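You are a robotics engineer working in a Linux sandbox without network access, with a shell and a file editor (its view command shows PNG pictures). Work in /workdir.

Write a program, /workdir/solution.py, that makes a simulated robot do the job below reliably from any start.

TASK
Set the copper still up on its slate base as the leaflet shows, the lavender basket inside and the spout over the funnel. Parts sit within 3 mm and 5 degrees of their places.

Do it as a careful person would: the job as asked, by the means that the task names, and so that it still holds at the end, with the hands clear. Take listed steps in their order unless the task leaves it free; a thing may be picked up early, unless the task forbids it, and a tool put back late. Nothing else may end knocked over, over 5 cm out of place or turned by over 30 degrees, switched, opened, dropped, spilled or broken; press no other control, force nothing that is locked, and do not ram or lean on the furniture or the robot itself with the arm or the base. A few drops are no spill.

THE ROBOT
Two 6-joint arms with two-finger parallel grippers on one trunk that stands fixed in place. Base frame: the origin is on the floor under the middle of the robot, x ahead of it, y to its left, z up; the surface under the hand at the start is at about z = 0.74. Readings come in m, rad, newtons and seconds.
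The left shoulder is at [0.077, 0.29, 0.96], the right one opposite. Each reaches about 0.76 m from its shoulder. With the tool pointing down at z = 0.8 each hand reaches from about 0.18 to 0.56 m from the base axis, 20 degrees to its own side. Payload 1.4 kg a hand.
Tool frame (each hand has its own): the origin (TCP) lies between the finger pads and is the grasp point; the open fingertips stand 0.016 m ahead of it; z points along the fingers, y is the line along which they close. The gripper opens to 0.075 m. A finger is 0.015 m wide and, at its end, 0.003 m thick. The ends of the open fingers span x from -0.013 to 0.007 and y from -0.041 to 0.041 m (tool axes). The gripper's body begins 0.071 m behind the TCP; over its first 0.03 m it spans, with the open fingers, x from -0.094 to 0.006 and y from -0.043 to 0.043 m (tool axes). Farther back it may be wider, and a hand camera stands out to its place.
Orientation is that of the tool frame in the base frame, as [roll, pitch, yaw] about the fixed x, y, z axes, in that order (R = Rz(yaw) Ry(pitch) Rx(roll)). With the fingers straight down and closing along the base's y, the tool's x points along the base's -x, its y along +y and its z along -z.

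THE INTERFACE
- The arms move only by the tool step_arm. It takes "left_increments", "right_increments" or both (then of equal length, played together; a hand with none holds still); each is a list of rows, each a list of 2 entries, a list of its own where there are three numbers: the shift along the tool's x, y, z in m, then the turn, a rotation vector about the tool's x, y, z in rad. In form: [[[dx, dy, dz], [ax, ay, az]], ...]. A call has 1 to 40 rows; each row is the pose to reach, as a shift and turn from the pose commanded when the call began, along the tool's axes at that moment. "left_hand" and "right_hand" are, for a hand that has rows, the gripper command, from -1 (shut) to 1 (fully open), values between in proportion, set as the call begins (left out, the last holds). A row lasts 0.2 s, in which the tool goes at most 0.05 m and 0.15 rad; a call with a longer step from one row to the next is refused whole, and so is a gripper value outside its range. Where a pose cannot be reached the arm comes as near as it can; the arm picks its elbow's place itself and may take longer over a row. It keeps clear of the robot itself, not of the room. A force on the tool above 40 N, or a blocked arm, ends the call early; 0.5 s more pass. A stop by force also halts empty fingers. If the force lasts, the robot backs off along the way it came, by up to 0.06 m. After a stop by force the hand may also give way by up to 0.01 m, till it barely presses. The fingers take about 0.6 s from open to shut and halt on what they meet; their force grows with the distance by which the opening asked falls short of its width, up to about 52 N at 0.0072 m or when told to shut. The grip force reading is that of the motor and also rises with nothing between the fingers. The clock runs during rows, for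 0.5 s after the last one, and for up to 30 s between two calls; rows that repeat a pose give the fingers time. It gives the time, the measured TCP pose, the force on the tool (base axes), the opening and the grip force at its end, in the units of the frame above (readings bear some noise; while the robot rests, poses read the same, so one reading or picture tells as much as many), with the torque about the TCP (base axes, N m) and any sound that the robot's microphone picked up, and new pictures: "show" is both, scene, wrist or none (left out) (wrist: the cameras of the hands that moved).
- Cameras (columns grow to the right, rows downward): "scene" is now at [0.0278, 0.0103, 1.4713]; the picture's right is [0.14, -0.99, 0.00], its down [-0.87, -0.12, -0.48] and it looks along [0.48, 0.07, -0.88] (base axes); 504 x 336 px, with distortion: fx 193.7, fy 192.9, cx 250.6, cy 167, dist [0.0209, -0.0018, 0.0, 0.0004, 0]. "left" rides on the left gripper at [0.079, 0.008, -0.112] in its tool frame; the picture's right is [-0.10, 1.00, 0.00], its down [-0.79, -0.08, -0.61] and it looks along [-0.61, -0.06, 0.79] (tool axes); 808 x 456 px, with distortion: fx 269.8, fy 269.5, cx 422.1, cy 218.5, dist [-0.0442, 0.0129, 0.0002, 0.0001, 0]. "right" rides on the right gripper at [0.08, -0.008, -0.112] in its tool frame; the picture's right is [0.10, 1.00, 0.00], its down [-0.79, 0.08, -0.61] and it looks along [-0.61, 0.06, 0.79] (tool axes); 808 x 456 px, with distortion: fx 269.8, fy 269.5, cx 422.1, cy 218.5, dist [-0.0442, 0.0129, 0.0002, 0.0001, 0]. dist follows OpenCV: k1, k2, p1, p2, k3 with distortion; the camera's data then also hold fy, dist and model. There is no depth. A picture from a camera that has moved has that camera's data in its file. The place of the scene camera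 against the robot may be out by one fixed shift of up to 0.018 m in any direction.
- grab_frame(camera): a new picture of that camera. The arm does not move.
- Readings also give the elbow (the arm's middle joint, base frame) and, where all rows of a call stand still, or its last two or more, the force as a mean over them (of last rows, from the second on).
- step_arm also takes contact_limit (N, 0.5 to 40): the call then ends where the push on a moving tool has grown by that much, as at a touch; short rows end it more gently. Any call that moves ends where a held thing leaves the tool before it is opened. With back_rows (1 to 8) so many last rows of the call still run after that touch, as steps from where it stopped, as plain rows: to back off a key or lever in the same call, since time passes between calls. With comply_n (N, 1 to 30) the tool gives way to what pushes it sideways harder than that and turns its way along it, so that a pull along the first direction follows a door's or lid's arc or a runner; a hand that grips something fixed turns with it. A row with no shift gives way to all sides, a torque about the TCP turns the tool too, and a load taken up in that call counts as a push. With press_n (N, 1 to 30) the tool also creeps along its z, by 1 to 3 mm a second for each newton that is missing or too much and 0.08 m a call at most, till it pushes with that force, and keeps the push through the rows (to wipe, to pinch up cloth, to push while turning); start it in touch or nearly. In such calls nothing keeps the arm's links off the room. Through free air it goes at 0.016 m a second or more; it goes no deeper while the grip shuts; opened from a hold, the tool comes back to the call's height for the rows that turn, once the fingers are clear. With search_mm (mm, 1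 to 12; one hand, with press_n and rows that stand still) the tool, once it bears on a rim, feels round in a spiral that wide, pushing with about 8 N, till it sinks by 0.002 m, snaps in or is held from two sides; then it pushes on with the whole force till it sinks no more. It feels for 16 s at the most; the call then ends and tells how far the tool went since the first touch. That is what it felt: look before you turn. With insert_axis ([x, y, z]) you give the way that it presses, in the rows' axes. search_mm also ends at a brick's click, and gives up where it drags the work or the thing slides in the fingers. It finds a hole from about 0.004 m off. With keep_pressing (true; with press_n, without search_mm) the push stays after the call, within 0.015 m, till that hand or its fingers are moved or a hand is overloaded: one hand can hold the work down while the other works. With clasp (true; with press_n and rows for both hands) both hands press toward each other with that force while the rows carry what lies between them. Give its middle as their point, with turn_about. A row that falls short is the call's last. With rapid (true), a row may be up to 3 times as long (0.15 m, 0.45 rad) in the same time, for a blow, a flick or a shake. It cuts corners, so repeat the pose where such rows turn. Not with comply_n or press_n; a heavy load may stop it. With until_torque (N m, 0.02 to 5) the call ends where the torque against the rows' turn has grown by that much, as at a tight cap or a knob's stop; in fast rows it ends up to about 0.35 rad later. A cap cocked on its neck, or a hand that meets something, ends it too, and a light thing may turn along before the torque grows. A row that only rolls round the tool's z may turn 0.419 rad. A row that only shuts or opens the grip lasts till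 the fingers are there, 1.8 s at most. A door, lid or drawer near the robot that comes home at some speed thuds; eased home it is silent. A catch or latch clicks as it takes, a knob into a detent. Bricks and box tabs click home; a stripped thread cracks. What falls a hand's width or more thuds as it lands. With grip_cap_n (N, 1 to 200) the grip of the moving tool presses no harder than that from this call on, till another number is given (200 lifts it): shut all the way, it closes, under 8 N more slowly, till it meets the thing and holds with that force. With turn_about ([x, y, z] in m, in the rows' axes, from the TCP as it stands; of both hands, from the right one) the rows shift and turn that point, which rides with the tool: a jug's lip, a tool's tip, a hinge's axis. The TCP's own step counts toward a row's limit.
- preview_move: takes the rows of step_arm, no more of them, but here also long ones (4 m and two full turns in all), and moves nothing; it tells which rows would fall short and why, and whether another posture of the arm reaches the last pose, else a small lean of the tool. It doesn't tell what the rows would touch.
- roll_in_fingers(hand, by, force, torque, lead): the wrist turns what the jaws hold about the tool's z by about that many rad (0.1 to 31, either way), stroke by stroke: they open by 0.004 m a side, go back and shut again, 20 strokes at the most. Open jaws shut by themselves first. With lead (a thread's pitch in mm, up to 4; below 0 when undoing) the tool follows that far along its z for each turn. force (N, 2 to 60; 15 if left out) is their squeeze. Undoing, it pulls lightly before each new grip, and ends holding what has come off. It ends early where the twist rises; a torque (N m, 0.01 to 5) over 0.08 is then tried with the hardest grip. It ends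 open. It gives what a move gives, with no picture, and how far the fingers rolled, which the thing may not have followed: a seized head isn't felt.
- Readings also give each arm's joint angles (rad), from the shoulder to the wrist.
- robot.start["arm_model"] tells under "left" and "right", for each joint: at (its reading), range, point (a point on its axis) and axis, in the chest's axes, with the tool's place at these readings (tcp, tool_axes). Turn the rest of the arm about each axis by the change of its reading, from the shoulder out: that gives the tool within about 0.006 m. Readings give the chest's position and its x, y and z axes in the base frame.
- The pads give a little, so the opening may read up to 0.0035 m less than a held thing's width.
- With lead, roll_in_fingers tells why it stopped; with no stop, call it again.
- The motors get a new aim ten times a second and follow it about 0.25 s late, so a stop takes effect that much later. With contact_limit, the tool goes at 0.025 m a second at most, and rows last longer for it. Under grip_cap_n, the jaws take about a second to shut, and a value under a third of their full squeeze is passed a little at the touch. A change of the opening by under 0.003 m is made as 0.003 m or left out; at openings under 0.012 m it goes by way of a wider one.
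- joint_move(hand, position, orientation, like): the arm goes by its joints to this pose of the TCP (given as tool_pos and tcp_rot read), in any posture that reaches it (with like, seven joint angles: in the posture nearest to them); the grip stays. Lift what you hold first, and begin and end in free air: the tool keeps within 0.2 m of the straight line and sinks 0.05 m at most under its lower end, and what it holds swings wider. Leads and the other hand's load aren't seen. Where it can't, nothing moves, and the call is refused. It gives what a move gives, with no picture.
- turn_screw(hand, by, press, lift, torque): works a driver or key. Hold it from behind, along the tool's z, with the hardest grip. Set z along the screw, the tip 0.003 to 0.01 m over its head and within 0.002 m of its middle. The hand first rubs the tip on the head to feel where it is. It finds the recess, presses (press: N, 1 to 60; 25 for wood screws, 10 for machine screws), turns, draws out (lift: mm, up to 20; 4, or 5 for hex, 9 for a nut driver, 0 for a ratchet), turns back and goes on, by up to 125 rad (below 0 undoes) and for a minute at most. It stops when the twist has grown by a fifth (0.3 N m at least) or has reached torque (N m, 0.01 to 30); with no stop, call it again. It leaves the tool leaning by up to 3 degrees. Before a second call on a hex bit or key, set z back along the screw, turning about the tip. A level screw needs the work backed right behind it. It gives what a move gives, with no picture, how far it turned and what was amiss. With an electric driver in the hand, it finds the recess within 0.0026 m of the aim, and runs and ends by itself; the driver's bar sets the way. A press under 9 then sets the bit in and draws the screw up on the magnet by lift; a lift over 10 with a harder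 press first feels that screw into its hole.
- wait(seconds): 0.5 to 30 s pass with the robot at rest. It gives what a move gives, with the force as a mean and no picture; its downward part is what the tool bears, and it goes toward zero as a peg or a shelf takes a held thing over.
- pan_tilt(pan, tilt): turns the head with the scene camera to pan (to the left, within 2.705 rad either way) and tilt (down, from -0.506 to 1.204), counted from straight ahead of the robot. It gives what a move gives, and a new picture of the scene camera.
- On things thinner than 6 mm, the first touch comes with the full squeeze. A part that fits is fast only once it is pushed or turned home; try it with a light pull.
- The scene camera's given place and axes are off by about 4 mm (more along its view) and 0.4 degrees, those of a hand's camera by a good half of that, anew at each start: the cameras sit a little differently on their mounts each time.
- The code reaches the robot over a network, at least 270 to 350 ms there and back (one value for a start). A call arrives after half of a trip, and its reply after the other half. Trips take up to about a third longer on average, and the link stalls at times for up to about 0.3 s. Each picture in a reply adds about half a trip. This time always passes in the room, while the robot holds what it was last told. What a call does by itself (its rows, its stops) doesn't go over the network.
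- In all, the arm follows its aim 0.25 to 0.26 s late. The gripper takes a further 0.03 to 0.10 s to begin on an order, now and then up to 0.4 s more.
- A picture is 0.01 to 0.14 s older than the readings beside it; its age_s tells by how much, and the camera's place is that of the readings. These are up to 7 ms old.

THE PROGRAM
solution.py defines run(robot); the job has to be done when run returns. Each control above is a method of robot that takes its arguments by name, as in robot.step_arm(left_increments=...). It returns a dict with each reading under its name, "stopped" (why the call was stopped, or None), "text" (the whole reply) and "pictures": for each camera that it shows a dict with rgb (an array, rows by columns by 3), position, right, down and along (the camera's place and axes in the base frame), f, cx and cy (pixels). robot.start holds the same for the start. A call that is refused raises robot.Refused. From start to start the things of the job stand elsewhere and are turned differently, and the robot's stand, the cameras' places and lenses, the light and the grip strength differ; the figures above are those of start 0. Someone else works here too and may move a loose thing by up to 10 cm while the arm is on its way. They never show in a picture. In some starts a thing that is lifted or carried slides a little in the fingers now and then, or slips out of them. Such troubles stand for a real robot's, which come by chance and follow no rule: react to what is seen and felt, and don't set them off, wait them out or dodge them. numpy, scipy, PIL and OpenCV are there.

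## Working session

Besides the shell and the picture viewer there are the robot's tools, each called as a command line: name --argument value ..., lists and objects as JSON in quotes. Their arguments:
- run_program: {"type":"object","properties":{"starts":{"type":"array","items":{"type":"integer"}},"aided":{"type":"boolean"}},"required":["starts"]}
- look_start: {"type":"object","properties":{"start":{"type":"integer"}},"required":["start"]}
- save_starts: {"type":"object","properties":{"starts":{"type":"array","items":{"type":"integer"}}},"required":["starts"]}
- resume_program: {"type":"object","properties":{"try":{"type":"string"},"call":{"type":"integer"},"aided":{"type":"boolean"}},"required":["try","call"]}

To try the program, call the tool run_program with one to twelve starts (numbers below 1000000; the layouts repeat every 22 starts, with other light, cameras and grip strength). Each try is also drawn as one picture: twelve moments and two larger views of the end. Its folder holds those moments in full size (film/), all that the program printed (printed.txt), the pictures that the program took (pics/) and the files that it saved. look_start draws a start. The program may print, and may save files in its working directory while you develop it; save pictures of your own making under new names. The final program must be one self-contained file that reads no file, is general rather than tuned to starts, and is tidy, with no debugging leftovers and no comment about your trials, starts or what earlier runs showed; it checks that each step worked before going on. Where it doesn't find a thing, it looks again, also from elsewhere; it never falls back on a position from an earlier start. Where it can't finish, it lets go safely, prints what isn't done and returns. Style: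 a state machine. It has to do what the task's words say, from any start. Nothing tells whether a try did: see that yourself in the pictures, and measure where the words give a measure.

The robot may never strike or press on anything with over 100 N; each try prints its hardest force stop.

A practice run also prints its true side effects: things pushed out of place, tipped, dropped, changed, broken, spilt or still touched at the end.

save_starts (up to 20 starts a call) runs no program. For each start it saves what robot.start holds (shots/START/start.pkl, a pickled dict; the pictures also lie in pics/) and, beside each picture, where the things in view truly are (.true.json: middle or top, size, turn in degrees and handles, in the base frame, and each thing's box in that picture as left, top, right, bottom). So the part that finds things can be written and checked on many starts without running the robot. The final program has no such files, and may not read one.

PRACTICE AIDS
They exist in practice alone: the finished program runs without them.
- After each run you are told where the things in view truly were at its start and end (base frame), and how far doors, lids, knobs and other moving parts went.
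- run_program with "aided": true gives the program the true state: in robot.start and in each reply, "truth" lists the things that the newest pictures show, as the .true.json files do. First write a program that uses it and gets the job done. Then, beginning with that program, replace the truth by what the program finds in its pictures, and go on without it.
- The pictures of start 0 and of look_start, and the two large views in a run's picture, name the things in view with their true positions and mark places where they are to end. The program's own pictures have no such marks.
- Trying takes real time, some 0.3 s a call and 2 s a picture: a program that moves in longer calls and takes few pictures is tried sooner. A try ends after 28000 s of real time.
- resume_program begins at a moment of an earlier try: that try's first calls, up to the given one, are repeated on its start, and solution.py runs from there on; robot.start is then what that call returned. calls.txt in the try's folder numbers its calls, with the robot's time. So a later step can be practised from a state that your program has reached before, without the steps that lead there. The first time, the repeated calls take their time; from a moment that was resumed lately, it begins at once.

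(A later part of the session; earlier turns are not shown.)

```bash
cd /workdir && cat src/60_room.py src/65_plan.py
```

```text
# ---------------------------------------------------------------- room for the arms

def finger_spheres():
    """Rows of x, y, z and radius that fill the finger on the +y side of a shut hand."""
    levels, fronts, thicknesses, backs = np.transpose([(z, b[0], c[1], d) for z, _, b, c, d in FINGER_SECTIONS])
    rows, z = [], levels[-1] - 1.4
    while z > -55:
        front, radius, back = (np.interp(z, levels, row) for row in (fronts, thicknesses / 2, backs))
        count = int((front - back) / max(1.9 * radius, 4)) + 1
        rows += [(x, radius, z, radius) for x in np.linspace(back + radius, front - radius, count)]
        z -= max(1.5 * radius, 4)
    return np.array(rows) * MM


FINGER_SPHERES = finger_spheres()
HAND_SPHERES = MM * np.array(
    [(x, y, z, 18) for x in (-82, -55, -28, -2) for y in (-32, -11, 11, 32) for z in (-75, -92)]
    + [(-44, 0, z, 38) for z in (-115, -145, -175, -200)] + [(83, 0, -120, 30), (52, 0, -120, 20), (22, 0, -115, 20)])
LINK_SPHERES = {3: MM * np.array([(0, 0, z, 46) for z in (0, 37, 74)] + [(-30, 0, 60, 44), (-60, 0, 74, 45)]),
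                2: MM * np.array([(0, 0, 0, 58)] + [(-60, 0, z, 52) for z in (10, 60, 110, 160, 205)]),
                1: MM * np.array([(0, 0, 200, 58)])}
GUARDED_FINGER = MM * np.array([(3, 1, 11, 10), (-6, -3, -10, 21), (-21, -7, -30, 30), (0, 10, -37, 15), (0, 19, -57, 14),
                                (-43, -4, -58, 36), (-84, 13, -61, 19)])
GUARDED_HAND = MM * np.array([(-14, 19, -77, 29), (-75, 24, -82, 25), (87, 0, -119, 22), (-45, 0, -172, 37)])
FAR = 60 * MM
PARK = {"left": pose(pointing_down(35 * DEG, 12 * DEG), (0.245, 0.45, 1.02)),
        "right": pose(pointing_down(0, 12 * DEG), (0.27, -0.32, 1.03))}


def finger_points(gaps, spheres=FINGER_SPHERES):
    """In the tool frame, for each gap: the centres of both fingers' spheres; and their radii."""
    one = spheres[:, :3] + np.multiply.outer(np.asarray(gaps) / 2, Y)[..., None, :]
    return np.concatenate([one, one * (1, -1, 1)], -2), np.tile(spheres[:, 3], 2)


def trunk_distance(points):
    """From points to the robot's deck, mast and shoulders."""
    x, y, z = np.moveaxis(points, -1, 0)
    deck = np.hypot(np.maximum(x - DECK_FRONT, 0), np.maximum(z - DECK_TOP, 0))
    shoulder = np.hypot(np.hypot(x - 0.06, np.abs(y) - 0.3), np.maximum(z - 0.978, 0)) - 0.055
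    return np.minimum(np.minimum(deck, shoulder), np.hypot(x, y) - 0.05)


def guard_clearances(calibration, q, gaps):
    """For true joint angles: how far the robot, which goes by its readings, is from refusing to come nearer to itself."""
    tools = forward(calibration.hand, q - calibration.values[:6])
    spheres = finger_points(gaps, GUARDED_FINGER), finger_points(0.0, GUARDED_HAND)
    return np.min([(trunk_distance(apply(tools, centres)) - radii).min(1) for centres, radii in spheres], 0)


def body(calibration, tools, q, gaps, load=None, rough=False):
    """An arm as spheres at each of many tool poses: centres, radii, and how many are of the fingers and the load."""
    fingers, radii = finger_points(gaps, FINGER_SPHERES[::4] + (0, 0, 0, 1.5 * MM) if rough else FINGER_SPHERES)
    if load is not None:
        fingers = np.concatenate([fingers, np.broadcast_to(load[:, :3], (len(tools), len(load), 3))], 1)
        radii = np.r_[radii, load[:, 3]]
    frames = link_frames(calibration.hand, q)
    centres = [apply(tools, fingers), apply(tools, HAND_SPHERES[:, :3])]
    centres += [apply(calibration.seat() @ frames[k], spheres[:, :3]) for k, spheres in LINK_SPHERES.items()]
    others = [spheres[:, 3] for spheres in (HAND_SPHERES, *LINK_SPHERES.values())]
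    return np.concatenate(centres, 1), np.concatenate([radii, *others]), len(radii)


def other(hand):
    return HANDS[1 - HANDS.index(hand)]


class Room:
    """What an arm has to keep clear of: table, wall, its stand, clutter, the known things and the other arm."""

    def __init__(self, world):
        self.world = world
        self.near_edge, self.right_edge = 0.15, -0.25
        self.clutter = self.heights = None
        self.bodies = {}
        self.floor, self.ghosts = TABLE_Z, []

    def set_clutter(self, heights):
        self.heights = heights
        cells = np.argwhere(heights[::2, ::2, None] > np.arange(0, 0.3, 2 * Volume.CELL)) * 2 * Volume.CELL
        self.clutter = Field(cells + (*TABLE_AREA[0], TABLE_Z), 2 * Volume.CELL, FAR) if len(cells) else None

    def open_places(self):
        """Points just over the table, all over the part of it that is free of tall things."""
        cells = np.argwhere(self.heights[::8, ::8] <= Volume.LOW_CLUTTER) * 8 * Volume.CELL + TABLE_AREA[0]
        cells = cells[(cells > (self.near_edge, self.right_edge)).all(1) & (cells[:, 0] < 0.72)]
        return np.column_stack([cells, np.full(len(cells), TABLE_Z + 25 * MM)])

    def set_arm(self, hand, tool, gap, load=None):
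        calibration = self.world.arms[hand]
        centres, radii, _ = body(calibration, tool[None], calibration.solve(tool[None])[0], [gap], load)
        self.bodies[hand] = np.float32(centres[0]), np.float32(radii)

    @contextlib.contextmanager
    def arms_parked(self, hands=HANDS):
        actual = dict(self.bodies)
        for hand in hands:
            self.set_arm(hand, PARK[hand], 0.0)
        try:
            yield
        finally:
            self.bodies = actual

    @contextlib.contextmanager
    def wary_of(self, names, ghosts):
        """Keeps the arms above things that may be anywhere, and off meshes at poses where these may still be."""
        heights = [np.ptp(MESHES[name].corners @ rot_x(roll)[2]) for name in names for roll in likely_rolls(name)]
        self.floor, self.ghosts = TABLE_Z + max(heights), ghosts
        try:
            yield
        finally:
            self.floor, self.ghosts = TABLE_Z, []

    def distances(self, points, radii, skip=(), beside=None):
        """From spheres to all but the table and the things to skip; beside names an arm that is in the way."""
        points, radii = np.float32(points), np.broadcast_to(np.float32(radii), points.shape[:-1])
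        wall = points[..., 1] - min(-0.48, self.right_edge - 0.18)
        distance = np.minimum(np.minimum(wall, trunk_distance(points)), FAR + radii)
        if self.clutter is not None:
            distance = np.minimum(distance, self.clutter(points) - 3 * MM)
        standing = [(thing.mesh, thing.pose) for thing in self.world.things.values()
                    if thing.pose is not None and thing.holder is None and thing.name not in skip]
        for mesh, M in standing + self.ghosts:
            corners = apply(M, mesh.corners)
            near = within_box(points, distance, corners.min(0), corners.max(0))
            distance[near] = np.minimum(distance[near], mesh.distance(apply(inverse(M), points[near])))
        if beside in self.bodies:
            centres, sizes = self.bodies[beside]
            near = within_box(points, distance, (centres - sizes[:, None]).min(0), (centres + sizes[:, None]).max(0))
            for group in (sizes < 6 * MM, (sizes >= 6 * MM) & (sizes < 25 * MM), sizes >= 25 * MM):
                found, k = cKDTree(centres[group]).query(points[near])
                distance[near] = np.minimum(distance[near], found - sizes[group][k])
        return distance - radii

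    def clearances(self, hand, tools, gaps, skip=(), load=None, rough=False):
        """For each tool pose: fingers to the table, fingers and load to all else, the rest of the arm to all."""
        calibration, gaps = self.world.arms[hand], np.broadcast_to(gaps, len(tools))
        q = calibration.solve(tools)[0]
        centres, radii, count = body(calibration, tools, q, gaps, load, rough)
        height, distance = centres[..., 2] - radii - self.floor, self.distances(centres, radii, skip, other(hand))
        rest = np.minimum(np.minimum(height, distance)[:, count:].min(1), guard_clearances(calibration, q, gaps) + MM)
        return np.column_stack([height[:, :count].min(1), distance[:, :count].min(1), rest])

    def path(self, hand, start, goal, gap, load=None, skip=()):
        """Tool poses from start to goal with the clearance at each, or None. A load is carried low."""
        best = None
        for lanes, bearing in ((0, 0), (4, np.pi / 2), (4, 0))[load is not None:]:
            tools, ends = self.lattice(hand, start, goal, lanes, bearing)
            shape, tools = tools.shape[:3], tools.reshape(-1, 4, 4)
            margin, clearance = self.world.arms[hand].solve(tools)[1], np.full(len(tools), -1.0)
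            reached = margin > min(0.04, *margin[ends] - 0.01)
            clearance[reached] = self.clearances(hand, tools[reached], gap, skip, load, rough=True).min(1)
            wanted = 40 * MM if load is None else 28 * MM
            toll = 1 + 30 * np.maximum(1 - clearance / wanted, 0) ** 3 + 20 * np.maximum(0.2 - margin, 0)
            if load is not None:
                toll += 12 * (tools[:, 2, 3] - tools[:, 2, 3].min())
            least = min(8 * MM, clearance[ends[0]] - 1.5 * MM, max(clearance[ends[1]] - 1.5 * MM, -6 * MM))
            route = cheapest_route(tools, np.where(reached & (clearance > least), toll, np.inf), shape, *ends)
            if route is not None:
                best = smoothed(tools[route]), clearance[route]
                if lanes or clearance[route].min() > min(20 * MM, *clearance[ends] - 3 * MM):
                    break
        return best

    def lattice(self, hand, start, goal, lanes, bearing):
        """Tool poses by progress, lane and height between two poses, and the indices of these two.

        The lanes are set off at a bearing to the way.
        """
        calibration, (a, b) = self.world.arms[hand], (start[:3, 3], goal[:3, 3])
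        q0, q1 = calibration.solve(np.array([start, goal]))[0]
        count = int(max(np.linalg.norm((b - a)[:2]) / 0.016, np.abs(q1 - q0).max() / 0.12)) + 3
        progress = np.linspace(0, 1, count)[:, None]
        R = (calibration.seat() @ forward(hand, q0 + progress * (q1 - q0)))[:, :3, :3]
        low, high = sorted((a[2], b[2]))
        heights = np.r_[low - 0.036, low - 0.018, np.linspace(low, high, int((high - low) / 0.018) + 2),
                        np.arange(high + 0.016, max(high + 0.1, 1.13), 0.018)]
        aside = np.arange(-lanes, lanes + 1)[:, None] * 0.028 * rot_z(heading(b - a) + bearing)[:, 0]
        places = ((a + progress * (b - a))[:, None] + aside)[:, :, None] * (1, 1, 0) + heights[:, None] * Z
        ends = [(k, lanes, np.abs(heights - z).argmin()) for k, z in ((0, a[2]), (count - 1, b[2]))]
        return pose(R[:, None, None], places), np.ravel_multi_index(np.transpose(ends), places.shape[:3])


def within_box(points, reach, low, high):
    outside = np.maximum(np.abs(points - np.float32(high + low) / 2) - np.float32(high - low) / 2, 0)
    return np.square(outside) @ np.ones(3, np.float32) < np.square(np.maximum(reach, 1e-3))


def cheapest_route(tools, toll, shape, first, last):
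    """The indices of the cheapest way through a lattice of poses, or None."""
    cells = np.argwhere(np.isfinite(toll).reshape(shape))
    sources, targets = [], []
    for step in itertools.product((0, 1), (-1, 0, 1), (-1, 0, 1)):
        inside = ((cells + step >= 0) & (cells + step < shape)).all(1) & any(step)
        sources.append(np.ravel_multi_index(cells[inside].T, shape))
        targets.append(np.ravel_multi_index((cells[inside] + step).T, shape))
    i, j = np.concatenate(sources), np.concatenate(targets)
    length = np.linalg.norm(tools[i, :3] * (0.05, 0.05, 0.05, 1) - tools[j, :3] * (0.05, 0.05, 0.05, 1), axis=(1, 2))
    cost = (length + 1e-6) * (toll[i] + toll[j])
    graph = sparse.csr_matrix((cost[np.isfinite(cost)], (i[np.isfinite(cost)], j[np.isfinite(cost)])), (len(toll),) * 2)
    before, route = sparse.csgraph.dijkstra(graph, indices=first, return_predecessors=True)[1], [last]
    while route[-1] != first:
        route.append(before[route[-1]])
        if route[-1] < 0:
            return None
    return route[::-1]


def smoothed(tools):
    tools = tools.copy()
    tools[1:-1, :3, 3] = (tools[:-2, :3, 3] + 3 * tools[1:-1, :3, 3] + tools[2:, :3, 3]) / 5
    return tools
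# ---------------------------------------------------------------- grasps and moves

SPINS = np.arange(0, 360, 15) * DEG
FINGERTIP = np.array([-1.5, 0, 14.8]) * MM
TIP_CORNERS = np.array([(-8, 0, 16), (7, 0, 16)]) * MM
FULL_GAP = 75 * MM
STANDOFF = 38 * MM
GRASP = np.dtype([("tool", float, (4, 4)), ("point", float, 3), ("width", float), ("gap", float), ("cost", float),
                  ("kind", int)])
Move = collections.namedtuple("Move", "cost hand grasp goal onto")


def back(distance):
    return shift(z=-distance)


def band(frames, width, depths, tilts, cost=0.0, square=0, rooms=(9, 5)):
    """Grasps across a width (mm), closing along the y of each frame; the tips pass its origin by a depth.

    They lean from its z by the tilts (degrees); those that lean by `square` are the surest.
    """
    rows = []
    for depth, tilt, room in itertools.product(depths, tilts, rooms):
        row = np.zeros(len(frames), GRASP)
        row["tool"] = frames @ pose(rot_y(np.pi - tilt * DEG)) @ shift(*depth * MM * Z - FINGERTIP)
        row["point"], row["width"], row["gap"] = frames[:, :3, 3], width * MM, min((width + 2 * room) * MM, FULL_GAP)
        row["cost"] = cost + ((abs(tilt) - square) / 30) ** 2 + (max(depths) - depth) / 2
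        rows.append(row)
    return rows


def around(z, width, depths, cost=0.0, most=100, shoulder=0, **options):
    """Grasps across a part's axis at a height, raised till the fingertips shut above a shoulder."""
    rows = band(shift(z=z * MM) @ pose(rot_z(SPINS)), width, depths, range(-most, most + 1, 10), cost, **options)
    for row in rows:
        row["tool"][:, 2, 3] += max(shoulder * MM - apply(row["tool"][0], TIP_CORNERS)[:, 2].min(), 0)
    return rows


def hoop(radius, z):
    return [row for side in (1, -1) for row in band(
        pose(rot_z(SPINS)) @ pose(rot_z(side * np.pi / 2), (radius * MM, 0, z * MM)), 4.1, (10,), range(-40, 41, 10))]


def along_pipe():
    slope, rows = np.arctan2(19.1, 133), []
    for x, half in itertools.product((42, 62, 88, 114), (0, SPINS[1] / 2)):
        frames = pose(rot_y(np.pi / 2 + slope), (x * MM, 0, (25 - (x - 7) * np.tan(slope)) * MM)) @ pose(rot_z(SPINS + half))
        rows += band(frames, 12, (9, 6.5, 4), (-115, -90, -65, 65, 90, 115), ((x - 62) / 40) ** 2, 90, (9, 5, 3))
    for x, z in ((0, 2.5), (140, -22.5)):
        rows += band(shift(x * MM, 0, z * MM) @ pose(rot_z(SPINS)), 20.6, (6,), range(-140, 141, 20), 14, 90)
    return rows


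def along_thermometer():
    return [row for z, width, cost in ((45, 11.8, 0), (54, 11.8, 2), (20, 18.4, 4))
            for row in around(z, width, (5, 3.5), cost, 140, square=60, rooms=(9, 5, 3))]


def around_pot():
    """Grasps of the neck; those cost more at which the hand's camera can't tell where the spout points."""
    rows = around(79, 23, (10, 6))
    for row in rows:
< truncated lines 276-293 >
...ith a column for each spin. Those of one kind differ only in depth and opening."""
    table = np.array(BANDS[name]())
    tools, distance = table["tool"].reshape(-1, 4, 4), MESHES[name].distance

    def finger_room(gaps, shifts):
        fingers, radii = finger_points(gaps.ravel())
        return np.min([(distance(apply(tools @ shift(x * MM, 0, z * MM), fingers)) - radii).min(1) for x, z in shifts], 0)

    cost = tightness(finger_room(table["gap"], ((0, 0), (0, -8), (0, -16))), 3.5 * MM, 1.2 * MM)
    cost += tightness((distance(apply(tools, HAND_SPHERES[:, :3])) - HAND_SPHERES[:, 3]).min(1), 6 * MM, 2 * MM)
    if "stand" not in name:  # the fingers should not meet a wider piece of the part as they shut
        cost += 10 * (finger_room(table["width"] + 4 * MM, ((-2, 1), (2, 1))) < 1.2 * MM)
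    table["cost"] += cost.reshape(table.shape)
    places = np.column_stack([tools[:, :3, :3].reshape(-1, 9), table["point"].reshape(-1, 3)]).round(3) + 0.0
    table["kind"] = np.unique(places, axis=0, return_inverse=True)[1].reshape(table.shape)
    return table[np.isfinite(table["cost"]).any(1)]


def alike_spins(name):
    """Which spins of a grasp are the same by the part's symmetry."""
    period = 1 if name in ROUND else len(SPINS) // 4 if "stand" in name else len(SPINS)
    return np.subtract.outer(np.arange(len(SPINS)), np.arange(len(SPINS))) % period == 0


def above_table(tools, gaps):
    fingers, radii = finger_points(gaps, FINGER_SPHERES[::4])
    return (((apply(tools, fingers)[..., 2] - radii).min(-1) > TABLE_Z)
            & ((apply(tools, HAND_SPHERES[:, :3])[..., 2] - HAND_SPHERES[:, 3]).min(-1) > TABLE_Z))


class Planner:
    """Chooses hand and grasp. Where one grasp can't serve both ends, the part goes by the table or the other hand."""

    STOPOVER_COST = 8.0
    BRUSH = 2 * MM  # by which a finger may, for want of a better grasp, give way to what stands beside a part

    def __init__(self, world, room):
        self.world, self.room = world, room
        self.random = np.random.default_rng(0)
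        self.mishaps = {hand: [] for hand in HANDS}

    def strain(self, hand, tools):
        """The cost of reaching tool poses, with the ways to them and up from them, and of earlier mishaps there."""
        stops = (tools, tools @ back(STANDOFF), shift(z=50 * MM) @ tools)
        margin = np.min([self.world.arms[hand].solve(M)[1] for M in stops], 0)
        cost = np.where(margin > 0.05, np.square(np.maximum(0.3 - margin, 0) / 0.12), np.inf)
        for M in self.mishaps[hand]:
            cost += 8 * np.exp(-np.square((tools - M)[..., :3, :] / (0.7, 0.7, 0.7, 0.04)).sum((-1, -2)))
        return cost

    def rate(self, hand, name, M, table):
        """For each grasp of a table, the cost of holding the part so at the pose M."""
        tools = M @ table["tool"]
        cost = np.where(np.isfinite(table["cost"]) & above_table(tools, table["gap"]), self.strain(hand, tools), np.inf)
        cost += 6 * behind_deck((tools @ back(STANDOFF) @ MOUNT[hand])[..., :3, 3], tools[..., :3, 3])
        least = np.full(cost.shape + (3,), np.inf)
        for rise, retreat in ((0, 0), (0, 15 * MM), (0, STANDOFF), (25 * MM, 0), (50 * MM, 0)):
            left = np.isfinite(cost) & (least[..., 1] > -self.BRUSH) & (least[..., 2] > 0)
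            if left.any():
                stops = shift(z=rise) @ tools[left] @ back(retreat)
                least[left] = np.minimum(least[left], self.room.clearances(hand, stops, table["gap"][left], [name]))
        brushing = np.where(least[..., 1] > -self.BRUSH, 24 - 8 * np.minimum(least[..., 1] / MM, 1), np.inf)
        return (cost + tightness(least[..., 0] + 2 * MM, 4 * MM, 2.5 * MM) + tightness(least[..., 2], 12 * MM, 2 * MM)
                + np.minimum(tightness(least[..., 1], 4 * MM, 0.5 * MM), brushing))

    def direct(self, hand, name, seat, pick, put):
        table, solve = grasps(name), self.world.arms[hand].solve
        q0, q1 = (solve(M @ table["tool"])[0] for M in (self.world.things[name].pose, seat))
        cost = (table["cost"] + pick)[:, :, None] + put[:, None] + np.where(alike_spins(name), 0, np.inf)
        cost += 0.3 * np.abs(q0[:, :, None] - q1[:, None])[..., 3:].sum(-1)
        kind, i, j = np.unravel_index(cost.argmin(), cost.shape)
        return Move(cost[kind, i, j], hand, table[kind, i], seat @ pose(rot_z(SPINS[j] - SPINS[i])), "seat")

    @contextlib.contextmanager
    def built_up_to(self, step):
        """Imagines the parts before a step of the leaflet in their seats."""
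        things = self.world.things
        loose = {name: things[name].pose for name in list(SEATS)[:list(SEATS).index(step)]}
        for name in loose:
            things[name].pose = things["base"].pose @ SEATS[name].pose
        try:
            yield
        finally:
            for name, M in loose.items():
                things[name].pose = M

    def time_to_fetch(self, name):
        """The step before which a part has to be brought out, as the still would be in the way later; or None."""
        def cost(step):
            """The mean of the three best grasps at a step; a missing one counts as a poor one."""
            with self.built_up_to(step), self.room.arms_parked():
                costs = np.min([table["cost"] + self.rate(hand, name, M, table) for hand in HANDS], 0).ravel()
            return np.r_[np.minimum(costs[cheapest(costs, 3, table["kind"].ravel())], 40), 20, 20, 20][:3].mean() + 20 * np.isinf(costs).all()

        table, M = grasps(name), self.world.things[name].pose
        steps, at_its_turn = list(SEATS)[:list(SEATS).index(name)], cost(name)
        if at_its_turn < self.STOPOVER_COST or not steps:
            return None
        costs = np.array([cost(step) for step in steps])
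        return steps[np.flatnonzero(costs <= costs.min() + 1)[-1]] if costs.min() < at_its_turn - self.STOPOVER_COST else None

    def choose(self, name, seat, ways, giver=None):
        """The best next move of a part onto its seat, the table or into the air; or None."""
        hands = [hand for hand in HANDS if hand != giver]
        table, M = grasps(name), self.world.things[name].pose
        with self.room.arms_parked(hands):
            picks = {hand: self.rate(hand, name, M, table) for hand in hands}
        with self.built_up_to(name), self.room.arms_parked():
            puts = {hand: self.rate(hand, name, seat, table) for hand in HANDS}
        moves = [self.direct(hand, name, seat, picks[hand], puts[hand]) for hand in hands if "seat" in ways]
        if all(move.cost > 2 * self.STOPOVER_COST for move in moves):
            firsts = {hand: (table["cost"] + picks[hand]).ravel() for hand in hands}
            seconds = {hand: (table["cost"] + np.where(alike_spins(name), puts[hand][:, None], np.inf).min(-1)).ravel()
                       for hand in HANDS}
            handed_on = {hand: np.minimum(cost, table["cost"].ravel() + 3 * self.STOPOVER_COST) for hand, cost in seconds.items()}
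            for onto, poses, costs in self.stopovers(name):
                if onto in ways and len(poses):
                    rest = handed_on if (name, onto) == ("pipe", "table") else seconds
                    with self.room.arms_parked():
                        moves += self.by_way_of(name, onto, poses, costs, firsts, rest)
        return min((move for move in moves if np.isfinite(move.cost)), key=lambda move: move.cost, default=None)

    def stopovers(self, name):
        """Sets of poses, each alike but for place and yaw, in which a part can wait for a new grasp; with costs."""
        mesh, random = MESHES[name], self.random
        rests = [("table", roll, TABLE_Z) for roll in resting_rolls(name)[:2 if name in ("pipe", "funnel") else 1]]
        if name == "pipe":
            rests += [("table", 72 * DEG, TABLE_Z), ("table", -72 * DEG, TABLE_Z)]
            rests += itertools.product(["air"], np.array([0, 30, -30, 60, -60]) * DEG, (0.85, 0.94))
        for onto, roll, height in rests:
            x, y, yaw = random.uniform((0.2, -0.4, 0), (0.58, 0.5, 2 * np.pi), (3000 if onto == "table" else 600, 3)).T
            poses = pose(rot_z(yaw), np.column_stack([x, y, 0 * x])) @ lying(mesh, rot_x(roll), height)
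            points = apply(poses, mesh.spheres[::3, :3])
            free = self.room.distances(points, 0, [name]).min(1)
            if onto == "table":
                free = np.minimum(free, (points[..., :2] - (self.room.near_edge, self.room.right_edge)).min((1, 2)))
            cost = tightness(free, 35 * MM, 15 * MM)
            chosen = cheapest(cost + random.uniform(0, 6, len(cost)), 400)
            yield onto, poses[chosen], cost[chosen]

    def by_way_of(self, name, onto, poses, costs, firsts, seconds):
        """Moves to the best of some stopover poses, each with the cost of the whole way to the seat."""
        table, moves = grasps(name).ravel(), []
        level = above_table(poses[0] @ table["tool"], table["gap"])
        for giver, taker in itertools.product(firsts, seconds):
            a, b = (cheapest(np.where(level, cost, np.inf), 70, table["kind"]) for cost in (firsts[giver], seconds[taker]))
            if not len(a) or not len(b) or (onto == "air" and giver == taker):
                continue
            first = costs[:, None] + firsts[giver][a] + self.strain(giver, poses[:, None] @ table["tool"][a])
            second = seconds[taker][b] + self.strain(taker, poses[:, None] @ table["tool"][b])
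            crowding = hands_crowding(table[a], table[b]) if onto == "air" else np.zeros((len(a), len(b)))
            second = (np.float32(second)[:, None] + np.float32(crowding)).min(-1)
            k, i = np.unravel_index(cheapest((first + second).ravel(), 120), first.shape)
            if not len(k):
                continue
            first = costs[k] + firsts[giver][a[i]] + self.rate(giver, name, poses[k], table[a[i]])
            for n in cheapest(first + second[k, i], 5, k):
                M, grasp, parked = poses[k[n]], table[a[i[n]]], dict(self.room.bodies)
                if onto == "air":
                    self.room.set_arm(giver, M @ grasp["tool"], grasp["gap"])
                with self.built_up_to(name):
                    rest = (seconds[taker][b] + self.rate(taker, name, M, table[b])).min()
                self.room.bodies = parked
                moves.append(Move(first[n] + rest + self.STOPOVER_COST, giver, grasp, M, onto))
        return moves

    def outlet(self, hand, name, grasp, goal, onto):
        """Where a held part can go with the grasp as it now is: its goal, a like seat, else the table; or None."""
        options = [] if goal is None else [(onto, goal[None], 0.0)]
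        if onto == "seat":
            options.append((onto, goal @ pose(rot_z(SPINS[alike_spins(name)[0]])), 3.0))
        for way, poses, costs in itertools.chain(options, (entry for entry in self.stopovers(name) if entry[0] == "table")):
            costs = costs + self.rate(hand, name, poses, np.repeat(grasp[None], len(poses)))
            if np.isfinite(costs).any():
                return Move(costs.min(), hand, grasp, poses[costs.argmin()], way)
        return None

    def lookout(self, hand, places, weights, gap, load, earlier, across):
        """The worth of a hand's best free view of some weighted places, and the tool's pose for it.

        It is away from earlier views, and looks across a direction unless that is zero.
        """
        yaw, pitch, roll, distance = self.random.uniform((-2.2, -0.2, -1.9, 0.08), (2.2, 1.1, 1.9, 0.3), (1500, 4)).T
        targets = places[self.random.choice(len(places), len(yaw), p=weights / weights.sum())]
        tools = pose(pointing_down(yaw, pitch, roll), targets) @ pose(p=-distance[:, None] * Z)
        tools = np.concatenate([PARK[hand][None], tools[self.world.arms[hand].solve(tools)[1] > 0.15]])
        cameras = tools @ MOUNT[hand]
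        worth = sharpness(cameras, places) * weights * (1.1 - np.square(unit(places - cameras[:, None, :3, 3]) @ across)) ** 2
        worth /= 1 + tightness(self.room.clearances(hand, tools, gap, load=load, rough=True).min(1), 20 * MM, 30 * MM)[:, None]
        for view in earlier:
            worth *= 1 - np.exp(-np.square((cameras[:, :3, 3] - view.eye) / 0.12).sum(1, keepdims=True))
        best = np.r_[0, np.argsort(-worth.sum(1))[:20]]
        worth = [worth[k] @ in_sight(cameras[k, :3, 3], places, self.world.obstacles()) for k in best]
        return max(worth), tools[best[np.argmax(worth)]]


def sharpness(cameras, places):
    """From 0 to 1: how well hand cameras at poses show each of some places."""
    x, y, z = np.moveaxis(apply(inverse(cameras), places), -1, 0)
    framed = (np.abs(x) < 1.3 * z) & (np.abs(y) < 0.72 * z) & ((y < -0.12 * z) | (np.abs(x) > 0.7 * z))
    return framed * np.minimum(0.2 ** 2 / (x * x + y * y + z * z), 1)


def cheapest(costs, count, kinds=None):
    """The indices of the lowest finite costs, only one of each kind."""
    order = np.argsort(costs, kind="stable")
    if kinds is not None:
        order = order[np.sort(np.unique(kinds[order], return_index=True)[1])]
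    return order[np.isfinite(costs[order])][:count]


def hands_crowding(firsts, seconds):
    """The cost of two hands holding one part at once, for each pair of grasps."""
    def spheres(table):
        fingers, radii = finger_points(table["gap"], FINGER_SPHERES[::6])
        solid = np.vstack([HAND_SPHERES[:32:2], HAND_SPHERES[32:], (*-HAND, 50 * MM)])
        return np.concatenate([apply(table["tool"], fingers), apply(table["tool"], solid[:, :3])], 1), np.r_[radii, solid[:, 3]]

    (a, radii), (b, _) = spheres(firsts), spheres(seconds)
    gaps = [(cdist(b.reshape(-1, 3), one) - radii).min(1).reshape(b.shape[:2]) - radii for one in a]
    return tightness(np.min(gaps, -1), 25 * MM, 10 * MM)


# ---------------------------------------------------------------- the leaflet

def on_base(ring, height, yaw=0):
    return pose(rot_z(yaw * DEG), (ring * MM, 0, height * MM))


Seat = collections.namedtuple("Seat", "pose support depth cover")
SEATS = {  # in the leaflet's order: the pose on the base, what carries the part, how deep it enters, and what goes over it
    "burner": Seat(on_base(WIDE_RING, 18), "base", 8 * MM, "wide stand"),
    "wide stand": Seat(on_base(WIDE_RING, 18, 45), "base", 8 * MM, "boiler"),
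    "boiler": Seat(on_base(WIDE_RING, 70), "wide stand", 8 * MM, "basket"),
    "basket": Seat(on_base(WIDE_RING, 113.3), "boiler", 34 * MM, "dome"),
    "dome": Seat(on_base(WIDE_RING, 132), "boiler", 16 * MM, "pipe"),
    "flask": Seat(on_base(SMALL_RING, 18), "base", 8 * MM, "funnel"),
    "funnel": Seat(on_base(SMALL_RING, 59.6), "flask", 14.4 * MM, "pot"),
    "tall stand": Seat(on_base(MIDDLE_RING, 18, 45), "base", 8 * MM, "pot"),
    "pot": Seat(on_base(MIDDLE_RING, 100), "tall stand", 8 * MM, "pipe"),
    "pipe": Seat(on_base(WIDE_RING, 215), "dome", 13 * MM, "thermometer"),
    "thermometer": Seat(on_base(WIDE_RING, 241), "pipe", 14 * MM, None)}
```

```bash
cd /workdir && cat src/70_motion.py src/30_shapes.py; cat dev/tools.py | grep -n "^def " ; cat tmp/v1.py tmp/g1.py
```

```text
# ---------------------------------------------------------------- moving an arm

class Trouble(Exception):
    """A step did not go as planned."""


class Arm:
    """Drives one arm by true tool poses, and makes up for the lag of its soft joints."""

    LONGEST_STEP, LOADED_STEP, WIDEST_TURN, MOST_ROWS = 0.04, 0.024, 0.12, 40
    FRICTION = np.array([1.7, 5.6, 3.2, 2.6, 2.2, 3.0]) * 1e-3  # rad by which each joint trails its motion
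    GIVE = np.array([12.5, 12.5, 12.5, 55, 50, 50]) * 1e-3  # rad per N m
    REVERSAL, MOST_BIAS = 0.006, np.repeat([8 * MM, 0.03], 3)

    def __init__(self, robot, room, hand):
        self.robot, self.room, self.world, self.hand = robot, room, room.world, hand
        self.calibration = self.world.arms[hand]
        self.command = tool_pose(robot.start, hand)
        self.drag, self.bias = np.zeros((2, 6))
        self.read(robot.start)

    def read(self, reply):
        self.q = solve_joints(self.hand, tool_pose(reply, self.hand))[0]
        self.gap = reply[self.hand + "_finger_gap"]
        self.picture = reply["pictures"].get(self.hand)
        self.refresh()

    def refresh(self):
        thing = self.held()
        self.calibration.payload = () if thing is None else ((6, MASS[thing.name], apply(thing.pose, thing.mesh.mass_centre)),)
        self.tool = self.calibration.frames(self.q, self.calibration.play)[-1]
        self.world.tools[self.hand] = self.tool
        self.room.set_arm(self.hand, self.tool, self.gap, self.load())

    def held(self):
        return next((thing for thing in self.world.things.values() if thing.holder == self.hand), None)

    def load(self):
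        thing = self.held()
        if thing is None:
            return None
        return np.column_stack([apply(thing.pose, thing.mesh.spheres[:, :3]), thing.mesh.spheres[:, 3]])

    def view(self):
        return View(self.calibration, self.picture, self.q, self.gap)

    def send(self, poses, picture=False, gap=None):
        """Plays commanded poses, one to a row."""
        options = {} if gap is None else {self.hand + "_hand": float(np.clip(2 * gap / FULL_GAP - 1, -1, 1))}
        for first in range(0, len(poses), self.MOST_ROWS):
            part = poses[first:first + self.MOST_ROWS]
            rows = [[M[:3, 3].tolist(), turn_vector(M[:3, :3]).tolist()] for M in inverse(self.command) @ part]
            if picture and first + len(part) == len(poses):
                options["show"] = "wrist"
            try:
                reply = self.robot.step_arm(**{self.hand + "_increments": rows}, **options)
            except self.robot.Refused as refusal:
                raise Trouble(f"a move was refused: {refusal}") from None
            self.read(reply)
            halt = reply["stopped"] or next((reply[key] for key in reply if "out of reach" in key), None)
            self.command = tool_pose(reply, self.hand) if halt else part[-1]
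            if halt:
                self.drag, self.bias = np.zeros((2, 6))
                raise Trouble(f"the {self.hand} arm was halted: {halt}")

    def play(self, joints, steps, rest, **options):
        """Goes through commanded joint angles, at most a step's length in each row, and rests there."""
        joints = np.vstack([solve_joints(self.hand, self.command)[0], np.clip(joints, JOINT_LOW + 0.01, JOINT_HIGH - 0.01)])
        fine = np.arange(4 * len(joints) - 3) / 4
        joints, steps = interpolate(fine, np.arange(len(joints)), joints), np.repeat(steps * np.ones(len(joints) - 1), 4)
        poses = forward(self.hand, joints)
        moves = inverse(poses[:-1]) @ poses[1:]
        rows = np.maximum(np.linalg.norm(moves[:, :3, 3], axis=1) / steps,
                          np.linalg.norm(turn_vector(moves[:, :3, :3]), axis=1) / self.WIDEST_TURN)
        clock = np.r_[0, np.cumsum(rows + 1e-9)]
        ticks = np.r_[np.linspace(0, clock[-1], int(clock[-1]) + 2)[1:], [clock[-1]] * rest]
        self.send(forward(self.hand, interpolate(ticks, clock, joints)), **options)

    def follow(self, tools, steps, rest=1, free=True, **options):
        """Goes through true tool poses. The commands lead by the expected lag; a free move improves its estimate."""
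        last, commands = self.q, []
        for q in map(self.calibration.joints_for, tools):
            self.drag += (np.sign(q - last) - self.drag) * (1 - np.exp(-np.abs(q - last) / self.REVERSAL))
            self.bias *= np.exp(-np.abs(q - last).max() / 0.3)
            sag = self.GIVE * weight_torques(link_frames(self.hand, q), self.calibration.payload)
            commands.append(nudged(forward(self.hand, q + self.FRICTION * self.drag - sag), self.bias))
            last = q
        self.play(solve_joints(self.hand, np.array(commands))[0], steps, rest, **options)
        if free:
            miss = offset(forward(self.hand, self.q), forward(self.hand, last))
            self.bias = np.clip(self.bias + 0.6 * miss, -self.MOST_BIAS, self.MOST_BIAS)

    def line(self, goal, step=10 * MM, start=None, **options):
        """Goes straight to a tool pose; by way of a start, if one is given."""
        first = self.tool if start is None else start
        way = offset(first, goal)
        shares = np.linspace(0, 1, int(np.linalg.norm(way[:3]) / 0.01) + 2)[start is None:]
        self.follow([nudged(first, share * way) for share in shares], step, **options)

    def miss(self, goal, points):
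        """How far points of the tool frame are from where they would be at a pose."""
        return apply(self.tool, points) - apply(goal, points)

    def error(self, goal, points=np.zeros(3)):
        """One length for the miss of some points, whose height counts half, and for the turn."""
        swing = np.linalg.norm(offset(self.tool, goal)[3:])
        return max(np.linalg.norm(self.miss(goal, points) * (1, 1, 0.5), axis=-1).max(), 0.05 * swing)

    def home_in(self, goal, tolerance, points, tries):
        """Corrects till some points of the tool frame are near enough to their places."""
        for _ in range(tries):
            if self.error(goal, points) > tolerance:
                self.line(goal)

    def travel(self, goal, gap=None, skip=(), picture=False):
        """Goes to a tool pose on a path that is clear of all known things."""
        path = self.room.path(self.hand, self.tool, goal, max(self.gap, gap or 0), self.load(), skip)
        if path is None:
            raise Trouble(f"the {self.hand} arm finds no free way")
        tools, clearance = path
        longest = self.LONGEST_STEP if self.held() is None else self.LOADED_STEP
        steps = np.clip(0.9 * ndimage.minimum_filter1d(clearance, 3), 12 * MM, longest)
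        self.follow(tools[1:], steps[1:], rest=2, gap=gap, picture=picture)

    def swing(self, goal, picture=False):
        """Goes by the joints to a pose of the readings, high above the table."""
        self.play([solve_joints(self.hand, goal)[0]], self.LONGEST_STEP, 2, picture=picture)

    def stay(self, **options):
        self.send(self.command[None], **options)

    def grip(self, gap):
        self.stay(gap=gap)

    def relax(self):
        """Takes the command back to where the arm is, so that it presses on nothing."""
        self.play([self.q], self.LONGEST_STEP, 0)
        self.drag, self.bias = np.zeros((2, 6))

    def parked(self):
        return self.error(PARK[self.hand]) < 0.02

    def park(self):
        if not self.parked():
            self.travel(PARK[self.hand])


def interpolate(at, places, rows):
    return np.column_stack([np.interp(at, places, column) for column in np.transpose(rows)])
# ---------------------------------------------------------------- shapes (mm)

FINGER_SECTIONS = (
    (-60, (6.1, 1.1), (8.8, 21.7), (-88.3, 25.7), -79.8), (-50, (5.6, 1.4), (9, 20.1), (-72.8, 23.7), -61.1),
    (-40, (5.4, 1.6), (8.7, 16.5), (-56.3, 18.8), -44.5), (-30, (5.4, 1.3), (8.7, 12.3), (-43.7, 14.9), -36.5),
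    (-20, (5.6, 0.8), (8.5, 8.3), (-34.7, 10.5), -30.2), (-10, (5.8, 0.3), (8, 5.6), (-26.1, 6.9), -24.2),
    (0, (6.1, 0.1), (7.9, 4.1), (-17.3, 5.1), -17.7), (8, (6.1, -0.1), (7.7, 2.8), (-9.6, 3.7), -10.9),
    (14.8, (5.8, -0.1), (6.8, 2.1), (-3.4, 2.5), -4.5))
FINGERS = {side: Mesh(loft([[(x, side * y, z) for x, y in (a, b, c, (d, 0))][::side]
                            for z, a, b, c, d in FINGER_SECTIONS], "iron")) for side in (1, -1)}
PALM = Mesh(box((-94, -44, -100), (10, 44, -60), "iron"))


def stand(radius, height):
    inner = radius - 4.1
    legs = [box((inner + 0.8, -8, 12), (radius - 0.7, 8, height - 12.5), "iron", pose(rot_z(k * 90 * DEG)))
            for k in range(4)]
    return Mesh(lathe((inner, 0, "iron"), (radius, 0), (radius, 12.5), (inner, 12.5), (inner, 0)),
                lathe((inner, height - 13, "iron"), (radius, height - 13), (radius, height), (inner + 1.1, height),
                      (inner, height - 1.5), (inner, height - 13)), *legs)


def ring(x, inner, outer):
    return lathe((inner, 18, "brass"), (outer, 18), (outer - 1.3, 26), (inner + 1.1, 26), (inner, 18), at=shift(x * MM))


def slab(length, width):
    corners = np.array([(-1, -1), (1, -1), (1, 1), (-1, 1)])
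    return loft([[(*xy, z) for xy in corners * (length / 2 - bevel, width / 2 - bevel)]
                 for bevel, z in ((2, 0), (0, 2), (0, 16.6), (1.4, 18))], "slate")


def drilled(x):
    return lathe((0, 19, "hole"), (7, 19), (7, 20.1), (0, 20.1), sides=16, at=shift(x * MM))


WIDE_RING, MIDDLE_RING, SMALL_RING = -92.5, 47.5, 119.6
PEG = ((0, -13, "brass"), (3, -13), (5, -9), (5, 0), (10.4, 0), (10.4, 5))
HOLES = (2.5, 62.5, 132.5)
MESHES = {
    "base": Mesh(slab(315.4, 130.1),
                 ring(WIDE_RING, 26.9, 44.4), ring(MIDDLE_RING, 25.6, 34.4), ring(SMALL_RING, 23.8, 28.6)),
    "burner": Mesh(lathe((0, 0, "brass"), (24, 0), (24.9, 1.3), (24.9, 21.5), (20.5, 27.4), (7, 30.1), (7, 38),
                         (3.1, 38, "white"), (3.1, 44), (0, 44))),
    "wide stand": stand(50.2, 60),
    "boiler": Mesh(lathe((0, 0, "copper"), (44, 0), (44, 8), (50.9, 8), (53.7, 15.6), (55, 29.4), (52.3, 43),
                         (44.5, 54.5), (34.6, 60), (34.6, 62), (28.8, 62), (28.8, 77), (25.6, 77, "inside"),
                         (25.6, 20), (0, 20))),
    "basket": Mesh(lathe((0, 0, "steel"), (22.5, 0), (23.7, 2), (23.7, 33.7), (28, 33.7), (28, 35.8),
                         (23.4, 35.8, "lavender"), (3.9, 40, "brass"), (3.9, 44.7), (6.9, 44.7), (6.9, 56.5),
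                         (5, 59), (0, 59))),
    "dome": Mesh(lathe((0, 40, "inside"), (31, 30), (31, 0, "copper"), (34, 0), (34, 16.7), (39.5, 23), (41.9, 32.6),
                       (39.2, 42.6), (27.9, 53), (11.5, 63.3), (11.5, 83), (8.6, 83, "inside"), (6.7, 77), (6.7, 60),
                       (0, 60))),
    "flask": Mesh(lathe((0, 0, "glass"), (22, 0), (22, 8.6, "navy"), (22, 25.4, "glass"), (22, 30.7), (11.5, 43.2),
                        (11.5, 55), (7.9, 55, "inside"), (7.9, 35), (0, 35))),
    "funnel": Mesh(lathe((3.7, 0, "white"), (5, 0), (6, 13), (20.1, 25.2), (20.1, 30.8, "navy"), (20.3, 34),
                         (18.3, 34, "white"), (18.3, 25.2), (3.7, 14.9, "inside"), (3.7, 0))),
    "tall stand": stand(40.2, 90),
    "pot": Mesh(lathe((0, 0, "copper"), (34, 0), (34, 8), (41, 8), (41, 65.8), (37.8, 65.8, "inside"),
                      (37.8, 15), (0, 15)),
                lathe((0, 50, "brass"), (11.5, 50), (11.5, 90), (8.6, 90, "inside"), (6.7, 84), (6.7, 70), (0, 70)),
                bent_tube((40, 23.5), (72.3, 18.5), (72.3, 6), 5, 3, "brass", 12)),
    "pipe": Mesh(lathe(*PEG, (9.5, 5), (9.5, 40), (6.3, 40, "inside"), (4.7, 36), (4.7, 20), (0, 20), sides=32),
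                 bent_tube((7, 25), (140, 5.9), (140, -23), 13, 6, "copper"),
                 lathe(*PEG, (0, 5), sides=32, at=shift(140 * MM, 0, -25 * MM))),
    "thermometer": Mesh(lathe((0, 0, "steel"), (1.5, 0), (3.4, 4), (3.4, 14, "cork"), (9.2, 14), (9.2, 26),
                              (5.9, 26, "white"), (5.9, 59), (3.8, 62), (0, 62), sides=24)),
    "block": Mesh(box((-162.5, -24, 0), (162.5, 24, 20), "oak"), box((-157.5, -20, 20), (-117.5, 20, 45), "oak"),
                  *map(drilled, HOLES)),
}
MASS = {"burner": 0.07, "wide stand": 0.19, "boiler": 0.33, "basket": 0.07, "dome": 0.12, "flask": 0.045, "funnel": 0.02,
        "tall stand": 0.19, "pot": 0.26, "pipe": 0.1, "thermometer": 0.02}
7:def bare(w):
9:def virt(view,tgt,half=0.06,n=400):
18:def crop(view,items,tgt,half=.06,n=400,gam=.75,dots=True,spacing=2.):
25:def overlay(view,world,k=1,gam=.8):
31:def sheet(ims,cols,path='/workdir/tmp/a.png'):
35:def up(x,y,yaw=0,z=.74): return pose(rot_z(yaw*DEG),(x,y,z))
36:def cal(w,sd=False):
43:def truth(n):
50:def true_pose(name,t):
55:def survey(n,w):
58:def fitted(n,path='/workdir/tmp/fits.pkl'):
62:def bestviews(V,p,k=3):
66:def found(n):
68:def alltruth(n):
76:def camera_pose(picture):
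79:def obs(run,n,when='after'):
89:def items(w,v): return [(t.mesh,w.in_room(t,v)) for t in w.things.values() if t.pose is not None]
90:def rel_truth(T,B=None):
94:def history(run,names,lo=0,hi=9999,flip=None):
109:def run_dir(run): return glob.glob(f'/workdir/runs/{run}*')[0] if not os.path.isdir(f'/workdir/runs/{run}') else f'/workdir/runs/{run}'
110:def run_views(run,w,count=16):
121:def scatter(x,y,c=None,title='',size=(400,400),lim=None):
from tools import *
ims=[]
for n in map(int,sys.argv[2:]):
    w,v=obs(sys.argv[1],n); ims.append(overlay(v,w)); print(n,v.hand,'age',v.o['pic'].get('age_s'),'play',v.play/DEG)
sheet(ims,2)
from tools import *
def load(run,n,st='*'):
    r=run_dir(run); s=pickle.load(open(glob.glob(r+'/state%04d_%s.pkl'%(n,st))[0],'rb')); w=World(); w.restore(s['world'])
    R=Room(w); R.near_edge,R.right_edge=s['edges']; R.set_clutter(np.load(r+'/clutter.npy'))
    for h in HANDS: R.set_arm(h,PARK[h],.0); w.tools[h]=PARK[h]
    return s,w,R,Planner(w,R)
def listing(w,R,P,name,top=8):
    t=grasps(name).ravel(); M=w.things[name].pose
    for h in HANDS:
        c=t['cost']+P.rate(h,name,M,t); T=M@t['tool']; st=P.strain(h,T)
        print(h,'finite',np.isfinite(t['cost']).sum(),'above',(np.isfinite(t['cost'])&above_table(T,t['gap'])).sum(),'reach',(np.isfinite(t['cost'])&above_table(T,t['gap'])&np.isfinite(st)).sum(),'free',np.isfinite(c).sum())
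        for i in cheapest(c,top,t['kind']): print('  %.1f (own %.1f strain %.1f)'%(c[i],t['cost'][i],st[i]),t['point'][i]*1e3,'gap %.0f depth %.1f'%(t['gap'][i]*1e3,(apply(t['tool'][i],FINGERTIP)-t['point'][i])@t['tool'][i][:3,2]*1e3),'zc',T[i,2,:3],R.clearances(h,T[i][None],t['gap'][i],[name])[0]*1e3)
if __name__=='__main__':
    s,w,R,P=load(sys.argv[1],int(sys.argv[2])); listing(w,R,P,sys.argv[3])
```

```bash
cd /workdir && sed -n 1,60p dev/tools.py | cut -c1-260; sed -n 76,108p dev/tools.py | cut -c1-260; ./py tmp/v1.py 026_start92 151 152 157 166
```

```text
import sys; sys.path.insert(0,'/workdir/dev')
from sol import *
import pickle, json, time, glob, os
np.set_printoptions(precision=2,suppress=True,linewidth=190)
_restore0=World.restore
World.restore=lambda s,snap,*a: _restore0(s,snap if len(snap)==4 else (*snap,{}))
def bare(w):
    v,c,p,_=w.snapshot(); n=len(w.first_covariance); return v,c[:n,:n],p,{}
def virt(view,tgt,half=0.06,n=400):
    z=np.array(tgt)-view.eye; d=np.linalg.norm(z); z/=d; x=unit(np.cross(z,Z)); y=np.cross(z,x)
    f=n/2/half*d; R=np.c_[x,y,z]
    u,w=np.meshgrid(np.arange(n)-n/2+.5,np.arange(n)-n/2+.5)
    uv=view.project(view.eye+np.stack([u/f,w/f,np.ones_like(u)],-1)@R.T)[0].astype(np.float32)
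    im=cv2.remap(view.rgb,uv,None,cv2.INTER_CUBIC)
    def proj(P):
        Q=(P-view.eye)@R; return Q[:,:2]/Q[:,2:]*f+n/2-.5
    return im,proj
def crop(view,items,tgt,half=.06,n=400,gam=.75,dots=True,spacing=2.):
    im,proj=virt(view,tgt,half,n); im=np.ascontiguousarray(((im/255.)**gam*255).astype(np.uint8))
    for k,(mesh,M) in enumerate(items if dots else []):
        o=Outline(view,mesh,M,[b for j,b in enumerate(items) if j!=k],spacing,masked=False)
        for (a,b),s in zip(proj(o.points),o.rim):
            if abs(a)<5000 and abs(b)<5000: cv2.circle(im,(int(a*16),int(b*16)),13,(0,255,0) if s else (0,160,255),-1,cv2.LINE_AA,4)
    return im
def overlay(view,world,k=1,gam=.8):
    im=cv2.resize(((view.rgb/255.)**gam*255).astype(np.uint8),None,fx=k,fy=k,interpolation=cv2.INTER_CUBIC)
    os_=[world.outline(view,n) for n,t in world.things.items() if t.pose is not None and (t.holder is None or t.holder==view.hand or t.holder in world.tools)]+finger_outlines(view)
    for o in os_:
        for (a,b),s in zip((o.uv+.5)*k-.5,o.rim): cv2.circle(im,(int(a*16),int(b*16)),11,(0,255,0) if s else (0,160,255),-1,cv2.LINE_AA,4)
    return im
def sheet(ims,cols,path='/workdir/tmp/a.png'):
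    ims=list(ims); h=max(i.shape[0] for i in ims); w=max(i.shape[1] for i in ims)
    ims=[np.pad(i,((0,h-i.shape[0]),(0,w-i.shape[1]),(0,0))) for i in ims]; ims+=[np.zeros_like(ims[0])]*(-len(ims)%cols)
    cv2.imwrite(path,np.vstack([np.hstack(ims[i:i+cols]) for i in range(0,len(ims),cols)])[...,::-1])
def up(x,y,yaw=0,z=.74): return pose(rot_z(yaw*DEG),(x,y,z))
def cal(w,sd=False):
    for h,a in w.arms.items():
        v=a.values; s=np.sqrt(np.diag(w.covariance)[w.arm_slot[h]]); k=np.r_[[1/DEG]*10,[1000]*3,[1/DEG]*3,[1000]*3,[1/DEG]*3]
        print(h[0],*[(v*k)[a:b] for a,b in((0,6),(6,10),(10,13),(13,16),(16,19),(19,22))])
        if sd: print('   sd',s*k)
NAMES={'slate still base':'base','spirit burner':'burner','wide iron stand':'wide stand','copper boiler':'boiler','lavender basket':'basket','onion dome':'dome','small glass flask':'flask','enamel funnel':'funnel','tall iron stand':'tall stand','cooling pot':'
SETS={int(p.split('start')[1].split('/')[0]):p for p in glob.glob('/workdir/runs/00[78]_start*/survey.pkl')}
def truth(n):
    T={}
    for f in glob.glob(f'/workdir/shots/{n if n<40 else n%22}/pics/*.true.json'):
        d=json.load(open(f))
        for t in (d if isinstance(d,list) else d.get('things',d.get('truth'))):
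            if t['name'] in NAMES: T.setdefault(NAMES[t['name']],t)
    return T
def true_pose(name,t):
    c=np.array(t['centre']); yaw=t['yaw']
    if 'stand' in name: yaw+=45
    if name=='pot': c=c-0.017*rot_z(yaw*DEG)[:,0]
    return up(c[0],c[1],yaw)
def survey(n,w):
    S=pickle.load(open(SETS[n],'rb'))
    return [w.admit(View(w.arms[s['h']],s['r']['pictures'][s['h']],solve_joints(s['h'],tool_pose(s['r'],s['h']))[0],s['r'][s['h']+'_finger_gap']),w.views) for s in S]
def fitted(n,path='/workdir/tmp/fits.pkl'):
    w=World(); V=survey(n,w); snap,play=pickle.load(open(path,'rb'))[n]; w.restore(snap)
    for v,p in zip(V,play): v.play[:]=p; v.update()
def camera_pose(picture):
    u, _, v = np.linalg.svd(np.column_stack([picture["right"], picture["down"], picture["along"]]))
    return pose(u @ v, picture["position"])
def obs(run,n,when='after'):
    """world and view of a logged observation"""
    run=run_dir(run)
    o=pickle.load(open(f'{run}/obs{n:04d}.pkl','rb')); w=World(); w.restore(o[when]); w.tools=dict(o['tools']); h=o['hand']
    pic=dict(o['pic'],rgb=cv2.imdecode(o['pic']['rgb'],1))
    v=View(w.arms[h],pic,o['q'] if 'q' in o else solve_joints(h,camera_pose(pic)@inverse(MOUNT[h]))[0],o['gap'])
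    w.admit(v)
    if when=='after': v.play[:]=o['play']; v.update()
    w.tools[h]=v.tool; v.o=o
    return w,v
def items(w,v): return [(t.mesh,w.in_room(t,v)) for t in w.things.values() if t.pose is not None]
def rel_truth(T,B=None):
    """true poses (about mesh.centre) in the base's frame: name -> (centre, yaw, tilt)"""
    b=B or T['base']; M=up(*b['centre'][:2],b['yaw'])
    return {k:(apply(inverse(M),np.array(t['centre']))*1e3,(t['yaw']-b['yaw']+180)%360-180,t['tilt']) for k,t in T.items()}
def history(run,names,lo=0,hi=9999,flip=None):
    run=run_dir(run); B=None
    for f in sorted(glob.glob(run+'/obs*.pkl')):
        n=int(f[-8:-4]); o=pickle.load(open(f,'rb')); B=o['truth'].get('base',B)
        if not lo<=n<=hi or B is None: continue
        T=rel_truth(o['truth'],B); w=World(); w.restore(o['after']); P=o['after'][2]; h=o['hand']
        w.tools=dict(o['tools']); t=P[o['name']] if o['name'] in P else (None,None)
        w.arms[h].payload=((6,MASS[o['name']],apply(t[0],MESHES[o['name']].mass_centre)),) if t[1]==h else ()
        w.tools[h]=w.arms[h].frames(o['q'],o['play'])[-1]; s=''
        for k in names or [o['name']]:
            if k in T and P[k][0] is not None:
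                M=inverse(P['base'][0])@w.in_room(w.things[k]); c=apply(M,MESHES[k].centre)*1e3
                yaw=heading(M[:3,0])/DEG-(45 if 'stand' in k else 0); per=90 if 'stand' in k else 360
                s+=' | %s%s true %s yaw %.0f tilt %d err %s'%(k[:5],'*' if P[k][1] else '',T[k][0].round(1),T[k][1],T[k][2],(c-T[k][0]).round(1))+('' if k in ROUND else ' %.1f'%((yaw-T[k][1]+per/2)%per-per/2))
        if s: print(n,h[0],s)
151 right age 0.034 play [-0.07 -0.03 -0.02  0.11 -0.1   0.01]
152 right age 0.022 play [ 0.05 -0.02 -0.02  0.12 -0.07  0.  ]
157 right age 0.039 play [-0.1   0.03  0.01 -0.12 -0.03  0.07]
166 right age 0.029 play [-0.02  0.01 -0.   -0.02  0.01  0.01]
```

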